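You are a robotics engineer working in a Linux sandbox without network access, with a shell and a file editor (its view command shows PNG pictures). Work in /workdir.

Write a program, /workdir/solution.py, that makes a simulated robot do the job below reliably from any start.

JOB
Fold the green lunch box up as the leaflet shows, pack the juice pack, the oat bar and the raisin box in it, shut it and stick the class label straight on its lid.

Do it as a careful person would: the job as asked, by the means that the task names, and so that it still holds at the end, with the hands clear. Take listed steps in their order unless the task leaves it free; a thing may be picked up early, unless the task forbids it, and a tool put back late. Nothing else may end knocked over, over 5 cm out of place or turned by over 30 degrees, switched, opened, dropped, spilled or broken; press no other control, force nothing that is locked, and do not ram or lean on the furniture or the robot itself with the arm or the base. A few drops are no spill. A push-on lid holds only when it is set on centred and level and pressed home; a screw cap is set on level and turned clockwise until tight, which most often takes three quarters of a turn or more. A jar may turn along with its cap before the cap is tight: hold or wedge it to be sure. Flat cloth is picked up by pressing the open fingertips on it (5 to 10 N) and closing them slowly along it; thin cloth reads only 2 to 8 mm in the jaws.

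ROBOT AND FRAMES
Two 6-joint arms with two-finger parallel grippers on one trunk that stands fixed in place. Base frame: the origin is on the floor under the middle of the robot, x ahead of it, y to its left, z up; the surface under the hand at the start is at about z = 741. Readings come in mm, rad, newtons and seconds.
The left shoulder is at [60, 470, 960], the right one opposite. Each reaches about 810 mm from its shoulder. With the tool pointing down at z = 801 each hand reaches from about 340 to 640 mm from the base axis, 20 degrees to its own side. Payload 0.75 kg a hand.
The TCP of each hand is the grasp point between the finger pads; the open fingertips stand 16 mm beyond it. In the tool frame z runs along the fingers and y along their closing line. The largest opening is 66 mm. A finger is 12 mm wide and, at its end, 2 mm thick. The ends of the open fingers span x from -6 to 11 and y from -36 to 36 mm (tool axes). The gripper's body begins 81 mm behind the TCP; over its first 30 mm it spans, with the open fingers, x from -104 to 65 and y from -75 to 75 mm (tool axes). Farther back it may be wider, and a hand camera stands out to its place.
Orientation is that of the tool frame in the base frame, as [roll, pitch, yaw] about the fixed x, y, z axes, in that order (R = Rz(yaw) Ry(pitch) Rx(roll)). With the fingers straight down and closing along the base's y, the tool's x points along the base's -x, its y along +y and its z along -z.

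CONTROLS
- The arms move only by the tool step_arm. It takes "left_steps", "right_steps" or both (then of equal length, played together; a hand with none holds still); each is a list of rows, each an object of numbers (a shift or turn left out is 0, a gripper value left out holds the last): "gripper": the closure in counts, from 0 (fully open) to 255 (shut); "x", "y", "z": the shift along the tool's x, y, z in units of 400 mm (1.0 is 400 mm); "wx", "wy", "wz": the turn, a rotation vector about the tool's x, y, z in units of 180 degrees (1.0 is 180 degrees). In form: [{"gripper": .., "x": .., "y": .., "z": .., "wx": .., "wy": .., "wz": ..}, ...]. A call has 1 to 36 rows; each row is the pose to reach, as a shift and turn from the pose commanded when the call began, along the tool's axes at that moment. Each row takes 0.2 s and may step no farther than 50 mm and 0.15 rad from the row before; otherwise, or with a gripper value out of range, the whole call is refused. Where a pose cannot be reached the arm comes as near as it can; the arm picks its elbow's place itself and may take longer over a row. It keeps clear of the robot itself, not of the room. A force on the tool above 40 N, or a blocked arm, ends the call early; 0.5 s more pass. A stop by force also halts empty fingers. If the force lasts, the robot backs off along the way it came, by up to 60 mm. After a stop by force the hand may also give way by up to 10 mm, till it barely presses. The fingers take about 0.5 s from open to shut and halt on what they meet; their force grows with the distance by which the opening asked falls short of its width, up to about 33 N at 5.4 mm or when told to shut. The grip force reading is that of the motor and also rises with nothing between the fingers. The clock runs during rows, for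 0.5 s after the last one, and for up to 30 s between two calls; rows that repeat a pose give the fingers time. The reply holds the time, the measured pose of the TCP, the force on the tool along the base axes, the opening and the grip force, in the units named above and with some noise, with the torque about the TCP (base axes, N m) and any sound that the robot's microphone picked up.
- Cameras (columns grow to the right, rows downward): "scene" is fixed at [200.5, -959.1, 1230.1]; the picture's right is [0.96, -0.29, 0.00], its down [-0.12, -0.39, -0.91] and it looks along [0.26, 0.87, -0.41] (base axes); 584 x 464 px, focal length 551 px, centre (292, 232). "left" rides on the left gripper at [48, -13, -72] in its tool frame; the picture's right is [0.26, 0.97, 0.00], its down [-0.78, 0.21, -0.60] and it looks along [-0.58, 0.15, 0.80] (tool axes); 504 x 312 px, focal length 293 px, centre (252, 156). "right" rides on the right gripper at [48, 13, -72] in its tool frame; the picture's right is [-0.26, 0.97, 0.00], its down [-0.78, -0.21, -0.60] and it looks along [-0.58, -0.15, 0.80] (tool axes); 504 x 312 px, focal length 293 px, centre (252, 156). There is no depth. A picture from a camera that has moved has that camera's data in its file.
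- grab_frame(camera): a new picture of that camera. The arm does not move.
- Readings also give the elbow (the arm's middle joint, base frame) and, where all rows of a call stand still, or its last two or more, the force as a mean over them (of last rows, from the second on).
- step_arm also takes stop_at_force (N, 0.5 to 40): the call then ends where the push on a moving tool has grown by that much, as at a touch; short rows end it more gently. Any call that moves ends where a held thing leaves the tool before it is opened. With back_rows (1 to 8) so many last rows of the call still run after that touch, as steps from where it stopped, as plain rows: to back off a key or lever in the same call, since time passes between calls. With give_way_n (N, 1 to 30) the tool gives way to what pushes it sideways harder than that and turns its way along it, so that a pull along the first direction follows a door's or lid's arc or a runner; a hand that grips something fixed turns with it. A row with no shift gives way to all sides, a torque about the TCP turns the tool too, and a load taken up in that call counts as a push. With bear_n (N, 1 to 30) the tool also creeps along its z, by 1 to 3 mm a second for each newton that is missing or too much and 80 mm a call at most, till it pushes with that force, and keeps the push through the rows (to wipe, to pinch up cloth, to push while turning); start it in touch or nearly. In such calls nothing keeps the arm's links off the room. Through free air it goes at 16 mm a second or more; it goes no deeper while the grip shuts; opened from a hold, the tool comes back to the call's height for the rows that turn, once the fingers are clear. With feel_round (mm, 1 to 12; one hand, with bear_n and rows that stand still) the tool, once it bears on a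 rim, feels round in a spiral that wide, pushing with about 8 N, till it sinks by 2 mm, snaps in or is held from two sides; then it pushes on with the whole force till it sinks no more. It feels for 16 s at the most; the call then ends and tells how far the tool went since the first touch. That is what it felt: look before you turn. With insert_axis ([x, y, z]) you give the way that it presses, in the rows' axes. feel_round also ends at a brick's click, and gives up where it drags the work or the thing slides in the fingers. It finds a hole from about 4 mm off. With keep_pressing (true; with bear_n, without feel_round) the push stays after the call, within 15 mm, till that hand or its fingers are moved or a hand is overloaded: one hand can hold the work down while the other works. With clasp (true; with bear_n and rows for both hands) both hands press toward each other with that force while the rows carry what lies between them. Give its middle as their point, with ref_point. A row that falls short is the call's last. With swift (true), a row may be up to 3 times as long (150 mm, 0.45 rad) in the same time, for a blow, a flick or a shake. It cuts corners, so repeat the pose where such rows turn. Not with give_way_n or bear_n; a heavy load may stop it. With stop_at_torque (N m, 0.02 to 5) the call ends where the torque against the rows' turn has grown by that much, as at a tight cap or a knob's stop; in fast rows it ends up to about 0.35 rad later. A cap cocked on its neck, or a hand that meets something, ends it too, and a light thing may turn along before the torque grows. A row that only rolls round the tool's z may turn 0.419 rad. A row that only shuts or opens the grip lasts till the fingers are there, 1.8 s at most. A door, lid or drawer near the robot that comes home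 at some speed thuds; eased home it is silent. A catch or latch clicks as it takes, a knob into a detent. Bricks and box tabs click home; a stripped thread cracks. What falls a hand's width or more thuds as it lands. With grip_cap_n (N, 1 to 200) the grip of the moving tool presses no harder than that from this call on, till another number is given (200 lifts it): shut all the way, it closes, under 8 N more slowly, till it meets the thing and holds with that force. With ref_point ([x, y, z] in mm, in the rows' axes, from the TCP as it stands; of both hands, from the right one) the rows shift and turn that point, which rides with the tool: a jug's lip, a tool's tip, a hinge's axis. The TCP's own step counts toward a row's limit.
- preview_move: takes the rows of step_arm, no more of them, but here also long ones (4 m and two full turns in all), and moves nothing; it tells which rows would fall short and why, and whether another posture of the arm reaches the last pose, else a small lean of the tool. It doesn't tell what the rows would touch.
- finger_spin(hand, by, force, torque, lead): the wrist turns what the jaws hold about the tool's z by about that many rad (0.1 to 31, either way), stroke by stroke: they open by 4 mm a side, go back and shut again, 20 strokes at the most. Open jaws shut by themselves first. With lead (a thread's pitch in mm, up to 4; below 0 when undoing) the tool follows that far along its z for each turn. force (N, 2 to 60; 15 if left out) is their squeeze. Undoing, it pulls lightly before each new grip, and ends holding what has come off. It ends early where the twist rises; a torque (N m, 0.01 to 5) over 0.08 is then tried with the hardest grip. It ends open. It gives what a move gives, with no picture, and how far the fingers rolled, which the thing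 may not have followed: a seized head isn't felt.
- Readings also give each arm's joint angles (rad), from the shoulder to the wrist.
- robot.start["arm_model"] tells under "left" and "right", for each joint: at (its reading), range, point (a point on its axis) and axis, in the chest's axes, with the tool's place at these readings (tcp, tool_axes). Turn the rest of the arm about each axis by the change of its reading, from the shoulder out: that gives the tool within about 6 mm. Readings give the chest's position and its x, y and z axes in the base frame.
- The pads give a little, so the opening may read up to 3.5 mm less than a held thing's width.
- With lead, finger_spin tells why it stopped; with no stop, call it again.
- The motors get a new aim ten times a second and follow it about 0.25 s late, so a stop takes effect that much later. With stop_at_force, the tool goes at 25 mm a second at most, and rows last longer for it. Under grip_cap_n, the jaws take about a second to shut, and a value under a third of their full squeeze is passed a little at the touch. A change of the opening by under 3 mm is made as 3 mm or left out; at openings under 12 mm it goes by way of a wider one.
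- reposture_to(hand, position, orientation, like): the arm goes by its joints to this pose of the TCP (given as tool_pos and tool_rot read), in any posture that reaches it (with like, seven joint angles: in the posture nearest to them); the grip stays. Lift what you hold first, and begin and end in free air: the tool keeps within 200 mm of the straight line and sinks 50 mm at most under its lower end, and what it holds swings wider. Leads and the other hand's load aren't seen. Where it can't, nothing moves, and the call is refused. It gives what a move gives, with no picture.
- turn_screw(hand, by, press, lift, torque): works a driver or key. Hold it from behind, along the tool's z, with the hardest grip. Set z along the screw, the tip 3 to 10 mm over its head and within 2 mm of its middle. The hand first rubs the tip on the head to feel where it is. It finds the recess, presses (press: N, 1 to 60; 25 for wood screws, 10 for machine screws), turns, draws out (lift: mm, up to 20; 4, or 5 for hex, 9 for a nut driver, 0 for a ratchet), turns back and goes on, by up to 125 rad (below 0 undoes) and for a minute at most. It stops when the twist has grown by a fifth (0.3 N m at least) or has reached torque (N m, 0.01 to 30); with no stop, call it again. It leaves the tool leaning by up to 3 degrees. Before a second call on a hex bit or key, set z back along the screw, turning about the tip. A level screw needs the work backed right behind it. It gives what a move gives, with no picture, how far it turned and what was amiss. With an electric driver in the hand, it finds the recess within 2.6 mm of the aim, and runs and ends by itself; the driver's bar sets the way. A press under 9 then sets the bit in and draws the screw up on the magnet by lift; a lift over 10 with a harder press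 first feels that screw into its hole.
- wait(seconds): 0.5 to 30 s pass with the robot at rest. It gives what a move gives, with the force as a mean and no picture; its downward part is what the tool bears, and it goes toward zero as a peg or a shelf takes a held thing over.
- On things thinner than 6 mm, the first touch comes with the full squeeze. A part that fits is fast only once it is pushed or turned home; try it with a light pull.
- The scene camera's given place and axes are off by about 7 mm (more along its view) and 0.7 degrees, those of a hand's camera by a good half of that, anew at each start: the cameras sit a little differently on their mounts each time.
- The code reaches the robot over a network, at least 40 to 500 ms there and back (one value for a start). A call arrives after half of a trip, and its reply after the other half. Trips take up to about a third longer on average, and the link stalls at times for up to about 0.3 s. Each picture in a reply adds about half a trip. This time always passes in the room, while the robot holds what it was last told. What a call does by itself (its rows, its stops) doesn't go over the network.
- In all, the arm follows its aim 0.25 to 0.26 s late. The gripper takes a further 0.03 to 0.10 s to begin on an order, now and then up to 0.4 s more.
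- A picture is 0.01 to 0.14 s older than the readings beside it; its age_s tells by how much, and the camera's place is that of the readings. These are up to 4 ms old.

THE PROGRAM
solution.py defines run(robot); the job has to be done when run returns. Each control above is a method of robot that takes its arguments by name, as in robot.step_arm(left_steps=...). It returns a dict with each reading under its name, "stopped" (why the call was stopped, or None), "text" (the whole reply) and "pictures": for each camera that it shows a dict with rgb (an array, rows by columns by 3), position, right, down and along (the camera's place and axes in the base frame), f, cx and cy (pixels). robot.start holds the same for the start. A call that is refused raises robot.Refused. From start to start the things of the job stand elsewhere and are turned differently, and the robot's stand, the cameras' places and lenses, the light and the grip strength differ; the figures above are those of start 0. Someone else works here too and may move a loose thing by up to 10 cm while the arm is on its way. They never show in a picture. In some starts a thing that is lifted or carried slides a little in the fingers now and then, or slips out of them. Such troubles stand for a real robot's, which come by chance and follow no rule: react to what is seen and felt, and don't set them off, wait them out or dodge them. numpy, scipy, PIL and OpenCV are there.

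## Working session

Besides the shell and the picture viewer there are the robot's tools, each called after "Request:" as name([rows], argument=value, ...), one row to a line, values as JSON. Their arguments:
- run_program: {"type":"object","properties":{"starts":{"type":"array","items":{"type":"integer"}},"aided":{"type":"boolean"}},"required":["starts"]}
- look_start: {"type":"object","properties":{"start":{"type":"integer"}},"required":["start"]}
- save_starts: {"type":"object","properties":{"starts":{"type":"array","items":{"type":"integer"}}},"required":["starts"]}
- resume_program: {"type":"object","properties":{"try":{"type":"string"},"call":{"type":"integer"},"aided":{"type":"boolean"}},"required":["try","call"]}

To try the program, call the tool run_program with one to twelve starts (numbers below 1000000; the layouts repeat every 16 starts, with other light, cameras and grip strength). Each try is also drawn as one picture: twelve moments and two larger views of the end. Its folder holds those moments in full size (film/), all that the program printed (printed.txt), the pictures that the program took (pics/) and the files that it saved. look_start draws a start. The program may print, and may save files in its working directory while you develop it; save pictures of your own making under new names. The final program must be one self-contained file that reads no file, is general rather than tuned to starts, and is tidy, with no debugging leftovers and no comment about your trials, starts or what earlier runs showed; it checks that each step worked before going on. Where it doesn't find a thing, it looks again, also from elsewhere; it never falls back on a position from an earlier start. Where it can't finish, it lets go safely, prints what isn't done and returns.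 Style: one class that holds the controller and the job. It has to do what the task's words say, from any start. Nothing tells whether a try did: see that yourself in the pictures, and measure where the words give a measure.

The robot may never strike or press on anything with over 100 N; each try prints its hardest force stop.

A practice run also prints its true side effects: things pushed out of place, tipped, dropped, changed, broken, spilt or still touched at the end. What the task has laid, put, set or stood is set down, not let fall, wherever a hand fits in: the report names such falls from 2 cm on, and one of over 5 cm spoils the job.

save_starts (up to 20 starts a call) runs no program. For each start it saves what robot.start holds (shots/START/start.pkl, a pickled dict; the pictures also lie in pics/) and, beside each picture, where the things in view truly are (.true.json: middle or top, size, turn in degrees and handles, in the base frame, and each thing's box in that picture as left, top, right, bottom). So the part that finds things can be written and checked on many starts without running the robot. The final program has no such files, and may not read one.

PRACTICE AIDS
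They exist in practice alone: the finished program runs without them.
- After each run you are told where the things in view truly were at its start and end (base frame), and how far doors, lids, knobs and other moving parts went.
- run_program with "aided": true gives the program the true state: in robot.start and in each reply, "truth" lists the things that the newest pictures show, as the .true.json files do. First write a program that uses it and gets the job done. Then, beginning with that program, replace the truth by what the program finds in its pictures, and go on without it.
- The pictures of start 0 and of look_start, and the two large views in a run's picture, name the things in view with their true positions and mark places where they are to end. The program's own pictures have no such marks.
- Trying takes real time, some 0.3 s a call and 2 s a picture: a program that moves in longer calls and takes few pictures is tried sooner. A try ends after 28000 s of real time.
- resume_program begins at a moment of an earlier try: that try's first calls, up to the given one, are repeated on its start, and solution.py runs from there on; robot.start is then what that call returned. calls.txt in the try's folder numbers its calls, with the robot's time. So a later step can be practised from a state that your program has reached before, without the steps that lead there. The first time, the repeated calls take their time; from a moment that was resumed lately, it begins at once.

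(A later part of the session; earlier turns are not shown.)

```bash
cd /workdir/dev; cat src/60_fold.py
```

```text
    # ---- Folding ----

    def across(self, name, along=0.0, flip=1, pitch=0.0, base=None):
        """Gives a maker of waypoints in the plane across a crease.

        Its point is (outward, upward) from the crease, and its lean is the direction from the
        fingertips to the wrist, counted like the crease's angle. Pitch leans the hand along the crease.
        """
        panel = self.panels[name]
        base = self.panel_poses()[panel.parent] if base is None else base
        plane = np.array([panel.out, Z])

        def waypoint(point, lean, opening, finger=0):
            back = polar(1, lean) @ plane
            origin = panel.pivot + along * panel.axis + point @ plane + 4.9 * abs(sin(pitch)) * back
            pose = frame(origin, -back * cos(pitch) - panel.axis * sin(pitch), flip * polar(1, lean + 90) @ plane)
            return self.at_tip(base @ pose, opening, finger * flip)
        return waypoint

    def carried_by(self, name):
        return [key for key, panel in self.panels.items() if self.panels[name].index in panel.chain]

    def pose_of(self, name, angles):
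        return self.panel_poses(self.bent(angles))[name]

    @staticmethod
    def spring_back(peak):
        """The angle that a crease keeps of the largest that it was bent to."""
        return 0.64 * peak - 7

    @staticmethod
    def there_and_back(pose, there, back):
        """The poses on the way through some key rows of numbers, and those on the way on through some more."""
        return [pose(*row) for row in through(*there)], [pose(*row) for row in through(there[-1], *back)]

    def grip_legs(self, name, edge, heading, flip, poses, back=(), slacks=(), axis=None, depth=17.0, opening=30.0):
        """Takes a panel by its faces at a point of its edge, with the wrist toward heading, and leads it through poses.

        With slack, the hand stays behind the panel by that angle about the axis, and only the outer fingertip pushes it.
        """
        grip = frame(vec(*edge, CARD / 2), -vec(*polar(1, heading), 0), flip * Z)
        first = poses[0] @ grip
        first[:3, 3] = apply(self.panel_poses()[name], grip[:3, 3])
        aside = first @ shift(-flip * np.clip((first[2, 3] - self.state[TABLE] - 12) / 2, 5, opening / 2) * Y)
        reach = min(depth, (aside[2, 3] - self.state[TABLE] - 4) / max(-first[2, 2], 0.01))
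        grip = grip @ shift(depth * Z)
        axis = self.panels[name].axis if axis is None else axis
        behind = shift(-CARD / 2 * Z) @ grip
        lead = [self.at_tip(pose @ turn(axis, -slack, behind[:3, 3]) @ behind, 4 + depth * sin(min(slack, 90)) + slack / 15, OUTER * flip)
                if slack else self.at_tip(pose @ grip, 0) for pose, slack in itertools.zip_longest(poses, slacks)]
        return dict(enter=[self.at_tip(aside @ shift(ahead * Z), wide, OUTER * flip)
                           for ahead, wide in ((-50, opening + 20), (-12, opening), (reach, opening))],
                    grip=[self.at_tip(blend(first @ shift(reach * Z), poses[0] @ grip, 0.7), 9), lead[0]],
                    lead=lead[1:],
                    ease=[self.at_tip(pose @ grip, 0) for pose in back],
                    leave=[self.at_tip([*poses, *back][-1] @ grip @ shift(-out * Z), wide)
                           for out, wide in ((0, 12), (0, 24), (depth + 12, 24), (depth + 55, OPEN))])

    def ear_legs(self, ear, ways, lean, flip):
        """Takes an ear by its tip, with the wrist leaning from the way that its wall points toward the way that it points."""
        x, y = self.panels[ear].out[0], self.panels[self.panels[ear].parent].out[1]
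        edge = np.interp(lean, (42, 85), (133, 146)) * x, np.interp(lean, (42, 85), (102, 86)) * y
        return self.grip_legs(ear, edge, y * (90 - x * lean), flip, *ways, depth=22)

    def lead(self, legs, push=0.0, early=False, dwell=SETTING_TIME, layers=1):
        """Runs the legs of a grip on a panel's faces, with a push (N) where it turns back. False if it did not get that far."""
        try:
            self.move(legs['enter'], stride=12)
            self.move(legs['grip'], stride=8, dwell=2)
            if not self.holds_card(layers):
                self.move(legs['enter'][::-1], stride=15)
                return False
            self.move(legs['lead'], push=push * early)
            self.press(legs['lead'][-1], push)
            self.wait(dwell)
            self.move(legs['ease'] + legs['leave'][:2], dwell=2)
            self.move(legs['leave'][2:], stride=20)
            return True
        except Setback:
            self.let_go()
            return False

    def bending(self, name, plan, variants, moving=None, push=0.0, early=False, **more):
        """The stroke that takes a panel so far over that it springs back to where it is wanted. The table flattens a wall's ears."""
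        def act(legs, peak, **_):
            made = self.lead(legs, push, early)
            if made and peak > 120:
                self.state = self.bent(dict.fromkeys(self.ears_of(name), 0))
                self.doubt(self.ears_of(name))
            self.expect({name: self.spring_back(peak) if made else self.angle(name)})
        return Stroke(f'fold the {name}', plan, act, variants, moving or self.carried_by(name), **more)

    def sliding(self, places):
        """Slides the box along places by its front wall."""
        now = self.angle('front')

        def plan(angles, x, lean, flip):
            poses = [self.pose_of('front', {'front': a}) for a in spread(*angles, 6)]
            poses += list(standing(places, self.state[TABLE]) @ inv(self.footing()) @ poses[-1])
            return self.grip_legs('front', (x, -112.7), lean - 90, flip, poses, depth=20 if self.packed else 24)

        def act(legs, **_):
            if self.lead(legs, dwell=0.5 if now > 80 else SETTING_TIME):
                self.state = self.placed(places[-1])
            self.expect({'front': max(now, 45)}, 25)

        angles = [(now, max(now, 87))] if now > 50 else [(max(now, 39), 90), (62, 90), (55, 60)] if now > 16 else ()
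        variants = choices(angles=angles, x=(28, -28), lean=(0, 25, -25), flip=(1, -1))
        variants += [dict(variant, lean=variant['x']) for variant in choices(angles=angles, x=(45, -45), flip=(1, -1))]
        return self.moving_along(Stroke('slide the box', plan, act, variants if self.angle('lid') < 20 else []))

    def towing(self, places):
        """Slides the box along places by a front ear, as a last resort while the front wall is low."""
        ear, wall = self.ears_of('front')[0], max(self.angle('front') + 3, 18)

        def plan(**grip):
            poses = [self.pose_of(ear, {'front': wall, ear: a}) for a in spread(max(self.angle(ear), 64 - 1.2 * wall), 66, 6)]
            poses += list(standing(places, self.state[TABLE]) @ inv(self.footing()) @ poses[-1])
            return self.ear_legs(ear, [poses], **grip)

        def act(legs, **_):
            if self.lead(legs, dwell=0.5):
                self.state = self.placed(places[-1])
            self.expect({ear: max(self.angle(ear), 33)}, 25, slide=20)

        needed = 'room' in self.done and wall < 50 and self.angle(ear) + self.angle('front') > 25
        return self.moving_along(Stroke('tow the box', plan, act, choices(lean=(35, 60, 85), flip=(1, -1)) if needed else []))

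    def hauling(self, places):
        """Slides the box along places by a side wall, once the flap hangs over the front wall."""
        def plan(side, pitch, flip):
            def at(footing, height, opening):
                x = SIDES[side]
                return self.across(f'{side} outer', 15 * x, flip, x * pitch, footing)(vec(-4, height), 90, opening)

            here, way = self.footing(), standing(places, self.state[TABLE])
            return dict(enter=[at(here, height, 38) for height in (115, 36)], grip=[at(here, 36, 0)],
                        lead=[at(footing, 36, 0) for footing in way], ease=[],
                        leave=[at(way[-1], *key) for key in ((36, 20), (36, 38), (115, 38))])

        def act(legs, **_):
            if self.lead(legs, dwell=0.5, layers=2):
                self.state = self.placed(places[-1])
            self.review(slide=20)

        variants = choices(pitch=(22, 35), side=list(SIDES), flip=(1, -1))
        needed = len(self.packed) == len(FOOD) and self.angle('flap') > 20 and 'lid' not in self.done
        return self.moving_along(Stroke('haul the box', plan, act, variants if needed else []))

    def dragging(self, places):
        """Drags the box along places under the fingertips; it cannot be turned that way."""
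        spot = vec(0, 0, LID_TOP) if 'lid' in self.done else vec(0, 30 * (self.angle('back') < 40), CARD)

        def plan(pitch, heading):
            poses = standing(places, self.state[TABLE]) @ shift(spot) @ turn(Z, heading) @ frame(-pitch * X, vec(sin(pitch), 0, -cos(pitch)), Y)
            return dict(enter=[self.at_tip(shift(height * Z) @ poses[0], OPEN) for height in (80, 8, 1)],
                        lead=[self.at_tip(pose, OPEN) for pose in poses],
                        leave=[self.at_tip(shift(height * Z) @ poses[-1], OPEN) for height in (5, 90)])

        def act(legs, **_):
            self.move(legs['enter'], stride=15)
            height = 0
            for pose, opening in legs['lead'][:1] + legs['lead']:
                self.move([(shift(height * Z) @ pose, opening)], stride=15, push=11)
                height = np.clip(self.held_up((pose, opening)), -8, 12)
            self.move(legs['leave'])
            self.state = self.placed(places[-1])
            self.review(slide=20)

        variants = choices(pitch=(0,), heading=(90, -90)) + choices(pitch=(28,), heading=range(0, 360, 45))
        return self.moving_along(Stroke('drag the box', plan, act, variants if 'lid' in self.done or not self.packed else []))

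    def pinching(self, ear):
        """Bends a flat ear up: one finger pins the card behind the crease, the other lifts the edge."""
        dips = (2.6, 3.2, 2.0, 2.6, 3.8, 1.4)
        dip = dips[self.tries[f'lift the {ear}'] % len(dips)]
        panel = self.panels[ear]

        def plan(tilt, **place):
            at = self.across(ear, 78 * self.panels[panel.parent].out @ panel.axis, base=self.footing(), **place)
            lean, heel = 90 + max(self.angle(ear) - 16, -dip), vec(-10, CARD / 2)
            return dict(enter=[at(heel + polar(height, lean), lean, OPEN, INNER) for height in (75, 20, 7)],
                        touch=[at(heel + polar(1, lean), lean, OPEN, INNER)],
                        press=[at(heel, lean, OPEN, INNER)],
                        lift=[(at(heel, a, 60.8 - 0.08 * (a - 90), INNER)[0], 44) for a in spread(lean, 90 + tilt, 7.6)],
                        leave=[at(heel + (0, 3), 85 + tilt, 60, INNER), at(heel + (0, 6), 110, OPEN, INNER),
                               at(heel + (15, 0) + polar(80, 110), 110, OPEN, INNER)])

        def act(legs, **_):
            self.move(legs['enter'], stride=15)
            self.settle(legs['enter'][-1], 1.2)
            with contextlib.suppress(Setback):
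                self.move(legs['touch'], stride=4)
                self.move(legs['press'], dwell=2, push=18)
                self.press(legs['press'][0], 30, felt=19)
                self.move(legs['lift'][:1], stride=OPEN, dwell=3, push=self.push, grip_cap_n=9)
                self.move(legs['lift'][1:], swing=8, push=0.8 * self.push)
                if self.width() > 47:
                    self.wait(SETTING_TIME / 2)
            self.insist(legs['leave'], grip_cap_n=FULL_GRIP)
            self.expect({ear: 28}, 25, slide=6)

        return Stroke(f'lift the {ear}', plan, act, choices(tilt=(52, 45), pitch=(0, 12, -12), flip=(1, -1)), [ear])

    def raising_front(self):
        def plan(peak, start, x, lean, flip):
            ways = self.there_and_back(lambda angle, height: shift(height * Z) @ self.pose_of('front', {'front': angle}),
                                       self.over_the_ear(self.ears_of('front')[0], max(self.angle('front'), start), peak), [(88, 0)])
            return self.grip_legs('front', (x, -112.7), lean - 90, flip, *ways)

        return self.bending('front', plan, choices(peak=(147, 140), start=(38, 62), x=(35, -35), lean=(0, 25, -25), flip=(1, -1)), push=20,
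                            swept=self.sweep(self.carried_by('front'), [{'front': angle} for angle in range(40, 140, 15)]))

    def turning_ear(self, name):
        """While the ear is turned, the far end of its wall is pressed on the table, so that the box does not turn along."""
        wall = self.panels[name].parent
        x, y = self.panels[name].out[0], self.panels[wall].out[1]

        def plan(peak, lean, flip):
            footing = self.footing()
            ways = self.there_and_back(
                lambda angle, upright, heel: footing @ turn(-x * Y, heel, 100 * x * X) @ inv(footing) @ self.pose_of(name, {name: angle, wall: upright}),
                [(self.angle(name), self.angle(wall), 0), (90, 80, 3), (peak, 80, 6)], [(95, 87, 2), (self.spring_back(peak), 84, 0)])
            edge = np.interp(lean, (0, 40), (131, 145)) * x, np.interp(lean, (0, 40), (103.5, 95.5)) * y
            return self.grip_legs(name, edge, y * (90 - x * lean), flip, *ways, depth=20)

        peaks, leans = ((142,), (10, 25, -5)) if wall == 'front' else ((130, 120, 110), (45, 43, 50))
        return self.bending(name, plan, choices(peak=peaks, lean=leans, flip=(1, -1)))

    def heeling(self, side):
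        """Heels the tray over on the crease of a side wall, by the front ear, so that the table bends the crease."""
        x, outer, ear = SIDES[side], self.panels[f'{side} outer'], f'{side} front ear'
        tilt = partial(turn, -outer.axis, about=outer.pivot)

        def plan(peak, lean, flip):
            footing, now = self.footing(), (self.angle('front'), self.angle(ear))
            ways = self.there_and_back(
                lambda wall, angle, heel: footing @ tilt(heel) @ inv(footing) @ self.pose_of(ear, {'front': wall, ear: angle}),
                [(*now, 0), (90, 90, 0), (90, 90, peak)], [(90, 90, 0), (85, now[1], 0)])
            return self.grip_legs(ear, (125 * x, -107), -90 - x * lean, flip, *ways, depth=32)

        tilts = [tilt(heel) for heel in range(11, 54, 7)]
        return self.bending(f'{side} outer', plan, choices(peak=(53,), lean=(0, -10), flip=(1, -1)), self.panels, push=8,
                            support=170 * x * X[None], swept=self.sweep(self.carried_by('back'), [{}], tilts + [tilt(58)]), tilts=tilts)

    def creasing(self, side):
        """Takes a side wall so deep that the fingers span its two upper creases, and bends the lowest one alone."""
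        name = f'{side} outer'

        def plan(peak, **place):
            at, angle, rest = self.across(name, **place), self.angle(name), self.spring_back(peak) + 2
            lean = max(angle + 3, 28)

            def under(depth, gap):
                return at(np.maximum(polar(123, angle) - polar(depth, lean) - polar(gap, lean + 90), 1), lean, OPEN, OUTER)

            def holding(angle, opening=0, radius=45):
                return at(polar(radius, angle), angle, opening)

            return dict(enter=[under(-45, 8), under(-8, 14), under(78, np.clip(angle - 15, 5, 14))],
                        grip=[holding(lean + 7, 6), holding(lean + 7)],
                        lead=[holding(a) for a in spread(lean + 7, peak, 6)],
                        ease=[holding(a) for a in spread(peak, rest, 6)],
                        leave=[holding(rest, 14), holding(rest, 36), holding(rest, 36, 135), holding(rest, OPEN, 175)])

        x = SIDES[side]
        return self.bending(name, plan, choices(peak=(94,), along=(6 * x,), pitch=(0, 10 * x), flip=(1, -1)))

    def rolling(self, side):
        """Curls a side wall up by its edge, pushes it down inside with one fingertip, and squeezes and leans it into its slots.

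        On the way the push passes from the outer fingertip to the inner one. Meanwhile the jaws move alone and drag the box inward,
        which keeps the wall up.
        """
        names = [f'{side} {part}' for part in ('outer', 'top', 'inner')]
        x, inner = SIDES[side], names[-1]
        keys = np.vstack([through((66, 4, 4, 0), (88, 17, 15, 0), (85, 38, 17, 0)),
                          (86, 44, 19, 8.5), (86, 50, 21, 17), through((86, 56, 23, 25), (87, 54, 36, 100), spacing=25)])

        def plan(pitch, flip):
            legs = self.grip_legs(inner, (221 * x, 0), 90 - x * (90 + pitch), flip,
                                  [self.pose_of(inner, dict(zip(names, key))) for key in keys], slacks=keys[:, 3], depth=27)
            del legs['leave']
            at = self.across(names[0], 0, flip, x * pitch, self.footing())
            low = self.across(names[0], 6 * x, flip, x * (pitch + 4), self.footing())

            def pushing(slope, out):
                tip = vec(-4, 63.5) + polar(out, 180 + slope)
                return at(tip, 88, 4 - tip[0], INNER)

            return dict(legs, swap=[at(vec(-33, 64), 77, 7, OUTER), at(vec(-40, 63.5), 102, 7, INNER), at(vec(-40, 63), 102, 62, INNER),
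                                    at(vec(-40, 59), 84, 62, INNER), at(vec(-40, 52), 86, 62, INNER)],
                        push=[pushing(22, 40), pushing(40, 44), pushing(55, 46)],
                        rock=[at(vec(-3.4, 18), lean, 0) for lean in (106, 90)],
                        squeeze=[at(vec(-3.4, 18), 90, 0)],
                        regrip=[low(vec(-4, 16), 90, opening) for opening in (14, 0)],
                        lean=[(low(vec(-8, 16), 90 + lean, 8 + 40 * sin(lean), INNER)[0], 0) for lean in np.arange(4, 37, 3.5)],
                        leave=[low(vec(4, height), 90, OPEN, OUTER) for height in (22, 110)])

        def act(legs, **_):
            clicks = self.clicks
            try:
                if self.roll(legs, dict(zip(names, keys[0]))):
                    self.state = self.bent(self.locked_creases([side]))
            except Setback:
                self.let_go()
            if self.clicks < clicks + 2:
                self.review(dict(zip(names, (95, 85, 125))), slide=20)
            if self.clicks >= clicks + 2 or self.angle(names[0]) > 82 and self.angle(names[1]) + self.angle(inner) > 130:
                self.done.add(side)
                self.state = self.bent(self.locked_creases())
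                free = ~np.isin(range(STATES), [self.panels[name].index for name in self.locked_creases()])
                self.covariance = self.covariance * np.outer(free, free) + np.diag(~free)
                self.review(slide=15)

        return Stroke(f'lock the {side} wall', plan, act, choices(pitch=(22, 26), flip=(-x,)) + [dict(pitch=27, flip=x)], names + ['front'],
                      after=self.righting() if self.angle('back') < 82 and not self.locked_creases() else None)

    def roll(self, legs, gripped):
        """Runs the legs that roll a side wall in, till both of its tabs have clicked. True if the jaws felt it doubled."""
        clicks, held = self.clicks, sum(opening == 0 for _, opening in legs['lead'])
        self.move(legs['enter'], stride=12)
        self.move(legs['grip'], stride=8, dwell=2)
        if not self.holds_card():
            raise Setback('the fingers missed the wall')
        if abs(self.track(gripped, 12)[0]) > 13:
            raise Setback('the box slid away')
        self.move(legs['lead'][:held])
        self.insist(legs['lead'][held - 1:held + 3], push=8, dwell=1)
        self.bear_down(legs['lead'][held + 3:] + legs['swap'] + legs['push'], 14, stride=3.5, swing=5, dwell=1)
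        self.insist(legs['squeeze'], stride=8, dwell=3, push=10)
        for push in (10, 16, 22, 22):
            if self.width() > 10:
                self.insist(legs['rock'], swing=2, dwell=5, push=push)
        doubled = self.holds_card(2)
        for _ in range(3 * doubled):
            self.insist(legs['regrip'], dwell=2)
            self.insist(legs['regrip'][-1:], dwell=3, push=20)
            for i, (pose, _) in enumerate(legs['lean']):
                latched = self.clicks >= clicks + 2
                self.insist([(pose, 0)], swing=0.1, push=21 + 1.2 * i)
                if latched:
                    break
            if self.clicks >= clicks + 2:
                self.insist([(pose, self.width() + 20)], dwell=3, push=self.push / 2)
                break
            self.insist(legs['lean'][::-1] + legs['regrip'][-1:], swing=1, push=10)
        self.insist(legs['leave'])
        return doubled

    def holds_card(self, layers=1):
        return 5 * layers - 4 < self.width() < 5 * layers

    def locked_creases(self, sides=None):
        """The creases that the locked side walls, or the given ones, hold fast, with their angles."""
        return {f'{side} {part}' if part in SIDE_PANELS else part: angle
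                for side in sides or self.done & set(SIDES) for part, angle in LOCKED.items()}

    def tray_strokes(self):
        """The strokes that can come next in folding the tray."""
        if self.angle('back') < (40 if 'long walls' in self.done else 70):
            return self.long_wall_strokes()
        self.done.add('long walls')
        strokes = []
        for side in SIDES:
            ears = [name for name in (f'{side} front ear', f'{side} back ear') if self.angle(name) < 52]
            if ears:
                strokes += map(self.turning_ear, ears)
            elif self.angle(f'{side} outer') < (40 if self.locked_creases() else 36):
                strokes.append(self.heeling(side) if self.angle(f'{side} outer') < 15 else self.creasing(side))
        return strokes or [self.rolling(side) for side in SIDES if side not in self.done]

    def sweep(self, names, angles, poses=(np.eye(4),)):
        """Points (in the box frame) that these panels pass, with the creases at each of the angles and the box at each of the poses."""
        others = set(self.panels) - set(names)
        points = apply(inv(self.footing()), np.vstack([self.cloud(self.box_bodies(self.bent(some), others)) for some in angles]))
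        return thinned(np.vstack([apply(pose, points) for pose in poses]), 16)

    def recover(self, setback):
        """Sets down what the hand still holds, frees the fingers, and looks at the box anew."""
        if self.load and not isinstance(setback, Slipped):
            with contextlib.suppress(Setback):
                self.perform(self.load.put_back(), may_shift=False)
        self.let_go()
        self.review(slide=20)

    def raising_by(self, ear, peaks):
        """The crease of a long wall is too stiff to be pinched up, so the wall is led by an ear."""
        wall = self.panels[ear].parent
        other, = set(self.ears_of(wall)) - {ear}

        def pose(start, angle, height):
            bends = max(self.angle(ear), 64 - 1.2 * start), 5, -12
            return shift(height * Z) @ self.pose_of(ear, {wall: angle, ear: np.interp(angle, (start, 90, 145), bends)})

        def plan(peak, lean, flip):
            start = max(self.angle(wall) + 3, 18)
            ways = self.there_and_back(partial(pose, start), self.over_the_ear(other, start, peak), [(self.spring_back(peak), 0)])
            return self.ear_legs(ear, ways, lean, flip)

        leans, push = ((35, 42), 18) if peaks[0] > 90 else ((35, 60, 85), 4)
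        return self.bending(wall, plan, choices(peak=peaks, lean=leans, flip=(1, -1)), push=push,
                            swept=self.sweep(self.carried_by(wall), [{wall: angle} for angle in range(8, peaks[0] - 5, 6)]))

    def righting(self):
        """Sets the back wall upright by an ear. While it leans out, its ears stand too high for the side walls to close over them."""
        def plan(side, lean, flip):
            x, name = SIDES[side], f'{side} back ear'
            ways = self.there_and_back(lambda back, ear: self.pose_of(name, {'back': back, name: ear}),
                                       [(self.angle('back'), max(self.angle(name), 78)), (92, 95)], [(86, 85)])
            return self.grip_legs(name, (132 * x, 103), 90 - x * lean, flip, *ways, depth=16)

        def act(legs, **_):
            self.lead(legs, push=3)
            self.expect({'back': 82}, 15)

        return Stroke('right the back wall', plan, act, choices(lean=(32, 45, 22), side=list(SIDES), flip=(1, -1)),
                      [f'{side} {part}' for side in SIDES for part in ('back ear', 'inner')])

    def ears_of(self, wall):
        """The ears of a wall, the more bent one first."""
        return sorted((name for name in self.panels if name.endswith(f'{wall} ear')), key=self.angle, reverse=True)

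    def over_the_ear(self, ear, start, peak):
        """A wall's angles and heights: an ear that is bent inward props it up till it leans far enough to flatten the ear."""
        return [(start, 0)] + [(95, 0), (128, 31 * sin(max(self.angle(ear), 0)))] * (peak > 128) + [(peak, 0)]

    def long_wall_strokes(self):
        """The front wall is at first raised only so far that the box can be slid and turned by it."""
        wall = 'front' if self.angle('front') < 72 else 'back'
        ears = self.ears_of(wall)
        if 19 < self.angle('front') < 72:
            return [self.raising_front() if self.angle(ears[0]) < 40 else self.raising_by(ears[0], (145, 142))]
        leading = {ear: self.raising_by(ear, (65,) if wall == 'front' else (145, 142)) for ear in ears}
        lifted = [ear for ear in ears if self.angle(ear) + self.angle(wall) > 25]
        flat = [ear for ear in ears if ear not in lifted and (wall == 'front' or self.angle(ear) > self.angle(ears[0]) - 6)]
        return [leading[ear] for ear in lifted] + [self.pinching(ear) for ear in sorted(flat, key=lambda ear: not self.choose(leading[ear]))]
```

```bash
cd /workdir/dev; cat src/70_pack.py src/80_shut.py src/90_label.py
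```

```text
    # ---- Packing ----

    @staticmethod
    def hold_on(name, pitch):
        """Where the fingertips hold a piece of food, in its own frame: they close across it, and the hand leans toward its -y end."""
        top = FOOD[name][2] / 2
        return frame(vec(0, 6 * sin(pitch), max(top - 17, 5.5 - top)), vec(0, sin(pitch), -cos(pitch)), X)

    def holds(self, name):
        return np.abs(self.width() - FOOD[name][::2]).min() < 6

    def taking(self, name, hand, pitch, skews=(0, 12, -12)):
        """A piece of food that is taken askew lines up with the jaws."""
        width, hold, taken_from = FOOD[name][0], self.hold_on(name, pitch), self.things[name].pose[:3, 3]

        def plan(skew, end):
            held = self.things[name].pose @ turn(Z, end + skew) @ hold
            return dict(enter=[self.at_tip(held @ shift(way), min(width + 26 + abs(skew), OPEN)) for way in ((25, 0, -90), -35 * Z, ORIGIN)],
                        grip=[self.at_tip(held, 0)], leave=[self.at_tip(shift(height * Z) @ held, 0) for height in (9, 45)])

        def act(legs, **_):
            self.move(legs['enter'], stride=15)
            self.move(legs['grip'], stride=OPEN, dwell=12, grip_cap_n=JUICE_GRIP if name == 'juice pack' else GENTLE_GRIP)
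            self.move(legs['leave'][:1], stride=3, dwell=3)
            if not self.holds(name):
                raise Setback(f'the fingers missed the {name}')
            self.load = Load(name, self.things.pop(name).body, shift(TIP) @ inv(hold), lambda: self.setting_aside(name, hand, pitch, taken_from))
            self.move(legs['leave'][1:], stride=12)

        skews = [skew for skew in skews if width + 12 * abs(sin(skew)) < 60 * cos(skew)]
        return Stroke(f'take the {name}', plan, act, choices(skew=skews, end=(0, 180)), touching=[name], hands=[hand], subject=name)

    def laying(self, name, hand, pitch):
        """The juice and the raisins go to the ends, with the hand tilted away from the wall, and the bar between them.

        Each is led up to the back wall, so that the flap finds room in front of it.
        """
        size = FOOD[name]

        def plan(x):
            tilt = 11 * np.sign(x) * (abs(x) > 30)
            place = vec(x, 48 - size[1] / 2, CARD + (size[2] + size[0] * abs(sin(tilt))) / 2)

            def at(way, opening):
                return self.at_tip(self.footing() @ shift(place + way) @ turn(-Y, tilt) @ self.hold_on(name, pitch), opening)

            down = [(-x / 4, -16, 85), (-x / 8, 2, 64), (-x / 10, 2, 45)]
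            return dict(enter=[at(way, 0) for way in down + [(0, 9, 6), ORIGIN]],
                        leave=[at(way, size[0] + 8) for way in [ORIGIN] + down[::-1]])

        def act(legs, x):
            self.put_down(name, legs, self.footing() @ shift(vec(x, 46 - size[1] / 2, size[2] / 2)))
            if not self.sees(name):
                self.seek(name)
            self.review()
            self.count_in(name)

        places = [x for x in (51, -51) if all(x * other < 0 for other in self.packed.values())]
        return Stroke(f'pack the {name}', plan, act, choices(x=places or [-self.packed['juice pack'] / 20]), touching=[name], hands=[hand])

    def pack(self, name):
        self.seek(name)
        ways = itertools.product(HANDS, (19, 15, 24))
        if not self.count_in(name) and not self.carry([(self.taking(name, *way), partial(self.laying, name, *way)) for way in ways]):
            self.set_aside(name)

    def carry(self, pairs, may_shift=True):
        """Of pairs of a stroke that takes a thing and a maker of one that puts it down, makes one. False if the thing is out of reach."""
        strokes = [putting()._replace(after=take) for take, putting in pairs if self.choose(take._replace(moving=self.panels))]
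        if strokes:
            self.perform(*strokes, may_shift=may_shift)
        return bool(strokes)

    def put_down(self, name, legs, pose):
        if not self.holds(name):
            raise Slipped(f'the {name} has left the fingers')
        self.move(legs['enter'], stride=12, dwell=1)
        self.load, self.things[name] = None, SimpleNamespace(body=block(FOOD[name]), pose=pose)
        self.move(legs['leave'][:1], stride=OPEN, dwell=8)
        self.move(legs['leave'], stride=15, grip_cap_n=FULL_GRIP)

    def setting_aside(self, name, hand, pitch, origin):
        """Sets a piece of food down within easy reach, as far from the middle of the work as the table allows."""
        size = FOOD[name]
        body = block(size)
        places = np.array([(*(SHOULDER[hand][:2] + polar(r, a)), a + (-45 if pitch > 0 else 135)) for r in range(260, 590, 20) for a in range(-90, 91, 3)])
        merit = norm(places[:, :2] - self.middle[:2], axis=1) - 0.5 * norm(places[:, :2] - SHOULDER[self.nearest_hand(origin)][:2], axis=1)
        poses = standing(places[np.argsort(-merit)], self.state[TABLE] + size[2] / 2)
        others = self.cloud(self.room_bodies([name]) + self.box_bodies())
        free = (pose for pose in poses[self.overlap(poses, body.corners / 2) > 0] if self.gap([(body, pose)], others, 40) > 36)

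        def plan(pose):
            held = pose @ self.hold_on(name, pitch)
            return dict(enter=[self.at_tip(shift(height * Z) @ held, 0) for height in (45, 0)],
                        leave=[self.at_tip(shift(height * Z) @ held, size[0] + 20) for height in (0, 80)])

        def act(legs, pose):
            self.put_down(name, legs, pose)

        return Stroke(f'set the {name} aside', plan, act, choices(pose=list(itertools.islice(free, 60))), touching=[name], hands=[hand], subject=None)

    def set_aside(self, name, may_shift=True):
        self.seek(name)
        origin = self.things[name].pose[:3, 3]
        ways = itertools.product(((0, 12, -12), (24, -24, 34, -34, 44, -44)), HANDS, (-19, -5, 19, -32, -45))
        if not self.carry([(self.taking(name, *way, skews), partial(self.setting_aside, name, *way, origin)) for skews, *way in ways], may_shift):
            self.perform(*(self.raking(name, hand) for hand in HANDS), may_shift=False)
            raise Setback(f'the {name} lay out of reach')

    def raking(self, name, hand):
        """Draws a piece of food that lies too far off to be gripped nearer, with the fingertips on its near end."""
        half = vec(*FOOD[name]) / 2

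        def plan(pitch):
            pose = self.things[name].pose
            spot = apply(pose, np.clip(apply(inv(pose), SHOULDER[hand]) / 18, 10 - half, half - (10, 10, -4)))

            def at(nearer, height):
                lean = pitch - height / 5 - nearer / 10
                tip = frame(vec(-nearer, 0, height), vec(sin(lean), 0, -cos(lean)), Y)
                return self.at_tip(shift(spot) @ turn(Z, bearing(spot - SHOULDER[hand])) @ tip, 14)

            return dict(enter=[at(20, 50), at(0, 8), at(0, 0)], lead=[at(0, 0), at(80, 0)], leave=[at(80, 50)])

        def act(legs, **_):
            self.move(legs['enter'], stride=12)
            self.insist(legs['lead'], stride=8, push=5)
            self.move(legs['leave'])

        return Stroke(f'draw the {name} nearer', plan, act, choices(pitch=(35, 42, 48)), touching=[name], hands=[hand], subject=name)

    def feel_table(self, place):
        """Touches down at a place. If the table reaches that far, it is known from then on."""
        def plan(pitch, heading):
            pose = shift(place) @ turn(Z, heading) @ frame(ORIGIN, vec(sin(pitch), 0, -cos(pitch)), Y)
            return dict(enter=[self.at_tip(shift(height * Z) @ pose, 0) for height in (70, 20, 0)])

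        def bears(waypoint, push):
            self.move([waypoint], dwell=2, push=push)
            return push + self.held_up(waypoint) / self.softness() > 8

        def act(legs, **_):
            self.move(legs['enter'][:2], stride=15)
            try:
                self.move(legs['enter'][2:], stride=5)
                found = any(bears(legs['enter'][-1], push) for push in (6, 12, 18))
            except Setback:
                found = True
            self.move(legs['enter'][:1])
            if found:
                self.widen_table([place + 25 * unit(self.middle - place)])
            return found

        stroke = Stroke('feel the table', plan, act, choices(pitch=(0, 20), heading=range(0, 360, 60)), subject=None)
        return self.choose(stroke) and self.perform(stroke, may_shift=False)

    def widen_table(self, points):
        self.on_table += list(points)
        self.table = ConvexHull(np.array(self.on_table)[:, :2]).equations - (0, 0, 25)

    def make_room(self):
        """Feels how far the table goes on beyond the food, and sets the food down there."""
        ways = {name: self.things[name].pose[:3, 3] - self.middle for name in FOOD if name in self.things}
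        if ways and not self.tries['feel the table']:
            for aside in (0, 14, -14, 28, -28):
                any(self.feel_table(self.middle + (*polar(reach, bearing(sum(ways.values())) + aside), 0)) for reach in (620, 540))
        for name in sorted(ways, key=lambda name: -norm(ways[name])):
            self.tries[f'clear the {name} away'] += name not in self.done
            if name not in self.done and self.tries[f'clear the {name} away'] < 5:
                self.set_aside(name, may_shift=False)
            self.done.add(name)
        self.done.add('room')

    def moving_along(self, stroke):
        """A stroke that takes the whole box along need keep clear of it only as the hand goes in."""
        panels = self.cloud(self.box_bodies())
        variants = [variant for variant in stroke.variants
                    if all(self.gap(self.hand_bodies('left', pose), panels) > 1 for pose, _ in stroke.plan(**variant)['enter'])]
        return stroke._replace(variants=variants, moving=self.panels)

    def count_in(self, name):
        """Counts a piece of food as packed if it was last seen inside the box."""
        x, y, _ = apply(inv(self.footing()), self.things[name].pose[:3, 3])
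        if abs(x) < 85 and abs(y) < 45:
            self.packed[name] = x
            del self.things[name]
        return name in self.packed

    def sees(self, subject):
        """Looks from where the hand is whether the box or another thing is still there."""
        if subject == 'box':
            self.loosen(1.0, 0.5)
            return self.observe([self.snap('scene'), self.snap(self.hand)], scales=(2.5, 1, 1))
        return subject is None or self.find(self.snap(self.hand), subject, self.under(self.things[subject].pose), 50)

    def room_for(self, stroke, moves, distance):
        """The joint room that a stroke has after each move of the box; none where the box bars the way to what must be fetched for it."""
        room = np.max([room for room, _ in self.scope(stroke, moves, distance)], 0) if stroke.subject == 'box' else np.ones(len(moves))
        fetching = stroke.after and stroke.after.subject != 'box' and self.choose(stroke.after._replace(moving=self.panels))
        if fetching:
            _, hand, q, variant = fetching
            qs = self.inverse(hand, self.course(stroke.after.plan(**variant))[0], np.sign(q[4]))
            way = self.room_map(self.cloud([body for q in qs for body in self.arm_bodies(hand, q)]))
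            room *= way(moves, thinned(self.cloud(self.box_bodies()), 18)) > 15
        return room.clip(0, 0.25)

    # ---- Shutting ----

    def turning_wing(self, side, leans):
        """Like an ear, a wing is turned with the box pressed on the table. The more the hand leans, the later it meets the flap."""
        x, name = SIDES[side], f'{side} wing'

        def plan(peak, lean, flip):
            footing = self.footing()
            ways = self.there_and_back(
                lambda angle, lid, heel: footing @ turn(-x * Y, heel, vec(100 * x, 0, 130)) @ inv(footing) @ self.pose_of(name, {name: angle, 'lid': lid}),
                [(self.angle(name), self.angle('lid'), 0), (self.angle(name) + 15, 0, 3), (peak, 0, 4)], [(self.spring_back(peak), 0, 0)])
            return self.grip_legs(name, (np.interp(lean, (0, 35), (130, 137)) * x, np.interp(lean, (30, 90), (196, 182))), 90 - x * lean, flip, *ways, depth=20)

        variants = [dict(peak=np.interp(variant['lean'], (0, 30, 45, 60, 90), (105, 132, 141, 146, 150)), **variant)
                    for variant in choices(lean=leans, flip=(1, -1))]
        return self.bending(name, plan, variants, [name, 'flap', 'lid'], push=12, early=True)

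    def curling_flap(self):
        def plan(peak, lean, flip):
            ways = self.there_and_back(lambda lid, angle: self.pose_of('flap', {'lid': lid, 'flap': angle}),
                                       [(self.angle('lid'), self.angle('flap')), (-10, peak)], [(0, self.spring_back(peak))])
            edge = (0.7 * lean, 271.3) if abs(lean) < 45 else (77 * np.sign(lean), 265)
            return self.grip_legs('flap', edge, 90 - lean, flip, *ways, depth=24)

        return self.bending('flap', plan, choices(peak=(100,), lean=(0, 30, -30, 60, -60), flip=(1, -1)), push=6, early=True)

    def tucking(self):
        """One fingertip pushes the flap down; then the jaws straddle its crease and lead the lid down till the flap is inside.

        The flap is bent no more than it must be, as only its spring against the front wall keeps the lid shut.
        The box slides while the wings wedge in, so the hand follows it by sight, and the jaws narrow by what the flap lacks.
        """
        start = max(self.angle('lid') + 6, 10)
        keys = [(lid, -36) for lid in (start + 8, 26, 34, 44, 53, 59, 65, 68) if lid >= start + 8] + [(73, -55), (77, -85), (83, -95), (90, -102)]

        def plan(narrow=37, **place):
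            def at(lid, *waypoint):
                return self.across('flap', base=self.pose_of('lid', {'lid': lid}), **place)(*waypoint)

            def pushing(lid, angle, lean, opening):
                return at(start + lid, polar(34, angle) + polar(CARD / 2, angle - 90), lean, opening, INNER)

            return dict(enter=[at(start, vec(height, 10), -20, 56, INNER) for height in (80, 35)],
                        push=[pushing(*key) for key in ((0, max(self.angle('flap'), 60), -20, 56), (2, 88, -25, 56), (5, 108, -34, 50))],
                        lead=[at(lid, vec(-32, -CARD / 2), lean, narrow if 50 < lid < 70 else 41, OUTER) for lid, lean in keys],
                        leave=[at(90, vec(-32, -70), -90, 41, OUTER)])

        def act(legs, **place):
            self.move(legs['enter'], stride=15)
            self.insist(legs['push'], stride=5, dwell=1)
            for i, (lid, _) in enumerate(keys):
                self.bear_down(legs['lead'][i:i + 1], 10, stride=5, dwell=1)
                if lid < 68:
                    self.track({'lid': lid - 5, 'flap': 115}, 6)
                    lack = (121 if lid < 50 else 117) - self.angle('flap')
                    legs = plan(np.clip(self.opening[self.hand] - lack / 1.7, 27, 41), **place)
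            self.insist(legs['lead'][-1:], push=14)
            self.wait(SETTING_TIME)
            self.insist(legs['leave'], stride=10)
            self.expect(SHUT, 2)
            if min(map(self.angle, SHUT)) > 75:
                self.state = self.bent(SHUT)
                self.done.add('lid')

        return Stroke('shut the lid', plan, act, choices(along=(0,), pitch=(0, 20, -20), flip=(1, -1)), self.carried_by('lid'))

    def lid_strokes(self):
        """The strokes that can come next in shutting the box."""
        if self.angle('lid') > 40:
            raise Setback('the lid has sunk too far for the flap to be tucked in')
        wings = [self.turning_wing(side, leans) for leans, enough in (((60, 48), 76), ((15, 30, 0), 40))
                 for side in SIDES if self.angle(f'{side} wing') < enough]
        return wings or [self.curling_flap() if self.angle('flap') < 38 else self.tucking()]

    # ---- Labelling ----

    @staticmethod
    def hold_on_label(skew, flip, bend=0.0):
        """Where the fingertips hold the label, in its own frame: by the end that overhangs the feeder, which they bend up."""
        return shift(vec(-15 * sin(skew), -28, 0)) @ turn(-X, bend) @ frame(ORIGIN, vec(sin(skew), cos(skew), 0), flip * Z)

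    def peeling(self, hand, skew, flip):
        def plan(bend):
            def at(back, up, opening):
                way = vec(-back * sin(skew), -back * cos(skew), up)
                return self.at_tip(self.things['feeder'].pose @ shift(way) @ self.hold_on_label(skew, flip, bend), opening, -flip)

            under = 9 + 10 * sin(bend)
            wide = (under + 13) / cos(bend)
            above = self.things['feeder'].pose @ frame(ORIGIN, vec(sin(skew), cos(skew), -1.5), flip * Z) @ shift(vec(30, 0, -100))
            return dict(enter=[(above, OPEN), at(30, 15, wide), at(26, -under, wide)], under=[at(0, -under, wide)], grip=[at(0, 0, 0)],
                        leave=[at(0, 8, 0), at(4, 30, 0), at(4, 30 + 70 * sin(bend), 0)])

        def act(legs, **_):
            self.move(legs['enter'], stride=12)
            self.settle(legs['enter'][-1], 2)
            self.move(legs['under'] + legs['grip'], stride=6, dwell=3)
            self.load = Load('label', block(vec(60, 80, 8)), shift(TIP) @ inv(self.hold_on_label(skew, flip)), lambda: self.sticking(hand, skew, flip))
            self.insist(legs['leave'], stride=6)

        return Stroke('take the label', plan, act, choices(bend=(18, 28, 38, 50)), touching=['feeder'], hands=[hand], subject='feeder')

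    def label_place(self, end):
        """Where the label goes, clear of the print on the lid."""
        x, yaw = (23, 90) if self.label_across else (13, 0)
        return self.footing() @ shift(vec(x, 0, LID_TOP)) @ turn(Z, yaw + end)

    def sticking(self, hand, skew, flip):
        """The label's free end meets the lid first. Then the upper finger pins it while the lower one draws away from its glue."""
        def plan(end, bend):
            def at(back, up, opening, bend):
                pose, _ = self.at_tip(shift(vec(0, -back, up)) @ self.hold_on_label(skew, flip, bend), opening, -flip)
                lowest = self.cloud(self.finger_bodies(pose, opening))[:, 2].min()
                return self.label_place(end) @ shift(-min(lowest, 0) * Z) @ pose, opening

            drop = 68 * sin(bend)
            return dict(enter=[at(-10, drop + height, 0, bend) for height in (50, 15)],
                        lay=[at(-10, drop, 0, bend), at(-7, 16, 0, 42), at(-6, 9, 0, 60), at(-7, 9, 0, 75)],
                        rise=[at(-7, 8, 12, 82), at(-5, 2, 24, 90)],
                        peel=[at(back, 0, 27 + back, 92) for back in (-3, 18)],
                        leave=[at(18, height, 45, 92) for height in (15, 70)])

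        def act(legs, **_):
            self.move(legs['enter'], stride=12)
            self.insist(legs['lay'] + legs['rise'], stride=5, dwell=1)
            self.load = None
            self.insist(legs['peel'], stride=4, dwell=2, push=8)
            self.insist(legs['leave'], stride=10)
            self.check_label()

        return Stroke('stick the label on', plan, act, choices(bend=(28, 38), end=(0, 180)), hands=[hand])

    def smoothing(self):
        """Dabs the label down all over with both fingertips."""
        def plan(end, pitch):
            def at(y, height, opening):
                return self.at_tip(self.label_place(end) @ frame(vec(0, y, height), vec(0, sin(pitch), -cos(pitch)), X), opening)

            return dict(enter=[at(0, 70, 20)], dab=[at(y, height, opening) for y, opening in ((0, 20), (28, 40), (0, 40), (-28, 40)) for height in (20, 0, 20)],
                        leave=[at(0, 70, 40)])

        def act(legs, **_):
            self.move(legs['enter'])
            for above, on in zip(legs['dab'][::3], legs['dab'][1::3]):
                self.move([above, on], stride=12)
                self.move([on], push=10, dwell=4)
                self.move([above], stride=12)
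            self.move(legs['leave'])
            self.done.add('pressing')

        return Stroke('press the label down', plan, act, choices(pitch=(0, 25, 45), end=(0, 180)))

    def label(self):
        """The shut box cannot be turned. If the hand cannot lay the label along one edge of the lid, it lays it along the other."""
        if self.tries['stick the label on'] and self.check_label():
            return
        self.seek('feeder')
        ways = itertools.product(HANDS, (0, 25, -25, 45, -45, 60, -60, 66, -66, 72, -72), (1, -1))
        try:
            if not self.carry([(self.peeling(*way), partial(self.sticking, *way)) for way in ways]):
                raise Setback('the label is out of reach')
        except NoRoom:
            self.label_across = not self.label_across
            raise

    def check_label(self):
        """Looks whether the label is on the lid, and how straight."""
        likeness, pose = self.glimpse(self.look(apply(self.footing(), LID_TOP * Z), Z, 240), 'label', self.state[:3], 70)
        if likeness > 0.55:
            self.done.add('label')
            print(f'The label lies on the lid, {abs(wrap(bearing(pose[:, 0]) - self.state[YAW], 90)):.0f} degrees from straight.')
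        return 'label' in self.done
```

```bash
cd /workdir/dev; cat ed.py; python3 -m black --version; python3 -m pyflakes --version; python3 -m yapf --version; python3 -m pycodestyle --version; cat src/*.py | awk '{ if (length($0)>140) n++; if (length($0)>130) m++; if (length($0)>120) k++} END {print n, m, k}'
```

```text
import re,glob
def F(n): return glob.glob(f'/workdir/dev/src/{n}*.py')[0]
def sub(n,a,b):
    s=open(F(n)).read(); assert s.count(a)==1,(s.count(a),a); open(F(n),'w').write(s.replace(a,b))
def put(n,text):
    "replace (or append) whole methods"
    for m in re.split(r'(?m)(?<!@staticmethod\n)^(?=    (?:@staticmethod|def ))',text.strip('\n')+'\n'):
        if not m.strip(): continue
        name=re.search(r'def (\w+)',m).group(1); m=m.rstrip('\n')+'\n\n'
        for f in sorted(glob.glob('/workdir/dev/src/*.py')):
            s=open(f).read(); k=find(name,s)
            if k: open(f,'w').write(s[:k.start()]+m+s[k.end():]); break
        else: open(F(n),'a').write(m)
def find(name,s): return re.search(r'(?ms)^(    @staticmethod\n)?    def %s\(.*?(?=^    (?:@|def |# ----)|^\S|\Z)'%name,s)
def drop(*names):
    for name in names:
        for f in glob.glob('/workdir/dev/src/*.py'):
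            s=open(f).read(); k=find(name,s)
            if k: open(f,'w').write(s[:k.start()]+s[k.end():])
if __name__=='__main__':
    import sys
    for name in sys.argv[1:]:
        for f in glob.glob('/workdir/dev/src/*.py'):
            k=find(name,open(f).read())
            if k: print(k.group(0),end='')
def rep(a,b):
    "replace unique text anywhere"
    hits=[f for f in glob.glob('/workdir/dev/src/*.py') if a in open(f).read()]
    assert len(hits)==1 and open(hits[0]).read().count(a)==1,(hits,a)
    s=open(hits[0]).read(); open(hits[0],'w').write(s.replace(a,b))
19 68 168
python3.13: No module named black
python3.13: No module named pyflakes
python3.13: No module named yapf
python3.13: No module named pycodestyle
```

```bash
cd /workdir/dev; cat > _e.py <<'EOF'
from ed import *
rep("""                self.review() if stroke.subject == 'box' else self.seek(stroke.subject)
""","""                self.look_again(stroke.subject)
""")
put('40','''
    def look_again(self, subject):
        if subject == 'box':
            self.review()
        else:
            self.seek(subject)
''')
rep("""                any(self.feel_table(self.middle + (*polar(reach, bearing(sum(ways.values())) + aside), 0)) for reach in (620, 540))
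""","""                for reach in (620, 540):
                    if self.feel_table(self.middle + (*polar(reach, bearing(sum(ways.values())) + aside), 0)):
                        break
""")
rep("        self.quality = (expected, found)\n","")
rep("half - (10, 10, -4)","half - (10, 10, -1)")
s=open('harness.py').read()
s=s.replace("    chunk=0\n","""    def explains(s,views,state,share,crease=None):
        r=super().explains(views,state,share,crease); s.quality=tuple(sum(s._ag[-len(views):])); s._ag=[]; return r
    _ag=[]
    def agreement(s,*a,**k):
        r=super().agreement(*a,**k); s._ag=s._ag[-5:]+[r]; return r
    chunk=0
""",1)
open('harness.py','w').write(s)
EOF
python3 _e.py
cat > order.py <<'EOF'
"regroup the methods into sections"
import re,glob,os
from ed import find
S=''.join(open(f).read() for f in sorted(glob.glob('src/*.py')))
head=S[:find('__init__',S).end()]
M={n:find(n,S).group(0).rstrip('\n')+'\n\n' for n in re.findall(r'(?m)^    def (\w+)',S[len(head):])}
SEC=[('10_arm','The arms: kinematics and readings','links forward inverse joint_room lag give offsets read_pose read_joints posture tool width softness held_up at_tip nearest_hand'),
('15_move','Moving the arms','call wait reposture rows in_steps drive mind_shortfall move insist settle bear_down press let_go'),
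('20_world','The shapes of the robot, the box and the other things','build_robot build_blank add_panel carried_by ears_of locked_creases angle bent placed footing panel_poses pose_of under box_bodies hand_bodies finger_bodies arm_bodies room_bodies cloud sweep gap hidden widen_table overlap'),
('25_cam','Cameras','snap prepare eye project on_level sample in_picture screened in_sight'),
('30_sight',"Seeing the box: one Kalman estimate of it, the joint offsets and the cameras' mounts",'edges silhouette match twists residuals fit agreement explains likeness search scan stray_crease refine loosen doubt observe find_box review expect track'),
('35_survey','Finding the things','coverage locate blobs standing_out wiped find_leaflet painted match_print glimpse note find seek sees look_again wake calibrate survey'),
('40_plan','Ways through free air','obstacles clearance joint_rows route travel park venture look'),
('42_stroke','Choosing and making strokes','course ways_for stroke_is_clear arm_is_free choose get_ready perform carry'),
('45_card','Grips on card','across spring_back there_and_back grip_legs ear_legs holds_card lead bending'),
('50_room','Making room: moving the box and the food to where the hands can work','room_map scope room_for slide_graph make_way moving_along sliding towing hauling dragging feel_table make_room'),
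('60_fold','Folding','pinching over_the_ear raising_by raising_front righting turning_ear heeling creasing rolling roll long_wall_strokes tray_strokes fold'),
('70_pack','Packing','hold_on holds taking put_down laying count_in setting_aside raking set_aside pack'),
('80_shut','Shutting','turning_wing curling_flap tucking lid_strokes'),
('90_label','Labelling','hold_on_label label_place peeling sticking check_label smoothing label'),
('95_job','The job','steps open_steps is_stuck recover run')]
used=[n for s in SEC for n in s[2].split()]
assert sorted(used)==sorted(M),(set(M)-set(used),set(used)-set(M))
for f in glob.glob('src/*.py'): os.remove(f)
open('src/00_head.py','w').write(head)
for f,t,ns in SEC: open(f'src/{f}.py','w').write(f'    # ---- {t} ----\n\n'+''.join(M[n] for n in ns.split()))
for n in M:
    if len(re.findall(r'\.%s\b'%n,S))==0: print('unused',n)
for n in re.findall(r'(?m)^(?:def |class )?(\w+)',head):
    if len(re.findall(r'\b%s\b'%n,S))==1: print('unused',n)
EOF
python3 order.py; ls src; cat > final.py <<'EOF'
import glob
s=''.join(open(f).read() for f in sorted(glob.glob('/workdir/dev/src/*.py'))).rstrip('\n')+'\n\n\ndef run(robot):\n    LunchBoxJob(robot).run()\n'
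compile(s,'s','exec'); open('/workdir/solution.py','w').write(s)
EOF
cat src/*.py | awk 'length($0)>130 {print length($0) ": " $0}' | wc -l
```

```text
unused run
unused Lengths
00_head.py
10_arm.py
15_move.py
20_world.py
25_cam.py
30_sight.py
35_survey.py
40_plan.py
42_stroke.py
45_card.py
50_room.py
60_fold.py
70_pack.py
80_shut.py
90_label.py
95_job.py
67
```

```bash
cd /workdir/dev; python3 build.py < std.py; timeout 400 ./mall.sh 3 2>&1 | tail -5 | cut -c1-300; python3 build.py < std.py
```

```text
3:0/0/0KeyError('text') 
```

```bash
cd /workdir/dev; cat mall.sh; grep -n "text" mock.py | cut -c1-220; grep -n "\['text'\]" src/*.py harness.py | cut -c1-200
```

```text
#!/bin/bash
# all stands on the mock; strokes/slides/asides
cd /workdir; cp solution.py /tmp/sol_mock.py; export SOL=/tmp/sol_mock.py; A=${@:-$(seq 0 15) 18 34 21 22 23 40 26 42 27 44 45 30 46 31}
printf '%s\n' $A | xargs -P1 -I{} sh -c 'OMP_NUM_THREADS=1 OPENBLAS_NUM_THREADS=1 python dev/mock.py {} > /tmp/mo_{}.txt 2>&1'
for i in $A; do f=/tmp/mo_$i.txt; echo -n "$i:$(grep -c ^DO $f)/$(grep -Ec 'slide box|drag box' $f)/$(grep -c 'DO.*aside' $f)$(grep -Eo '[A-Za-z]*(Setback|Error)\(.*' $f | tail -1) "; done; echo
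15:            s.start=pickle.load(open(f'/workdir/shots/{i}/start.pkl','rb')); s.start['truth']=list(T.values()); s.L=dict(s.start,text='t:',truth=[]); j=J(s); s.cmd=j.command; s.q=j.aim; s.pics=0
28:                    s.goto(h,P,s.q[h]); s.L['t']=round(s.L['t']+.2,1); s.L['text']='heard: click' if s.doing.startswith('lock') else 't:'; s.L[h+'_gripper_width']=max(8 if s.doing.startswith('lock') else next((v[0] fo
src/15_move.py:8:        self.clicks += sum(line.count('click') for line in self.reply['text'].splitlines() if line.startswith('heard'))
src/15_move.py:72:        short = re.search(r'row (\d+):.*short by ([\d.]+) mm', self.reply['text'])
harness.py:18:            if name!='grab_frame' or 'heard' in L['text']:
harness.py:19:                extra=[l for l in L['text'].split('\n') if not l.startswith(('left_','right_','t:','chest','left joints','right joints','stops so far'))]
```

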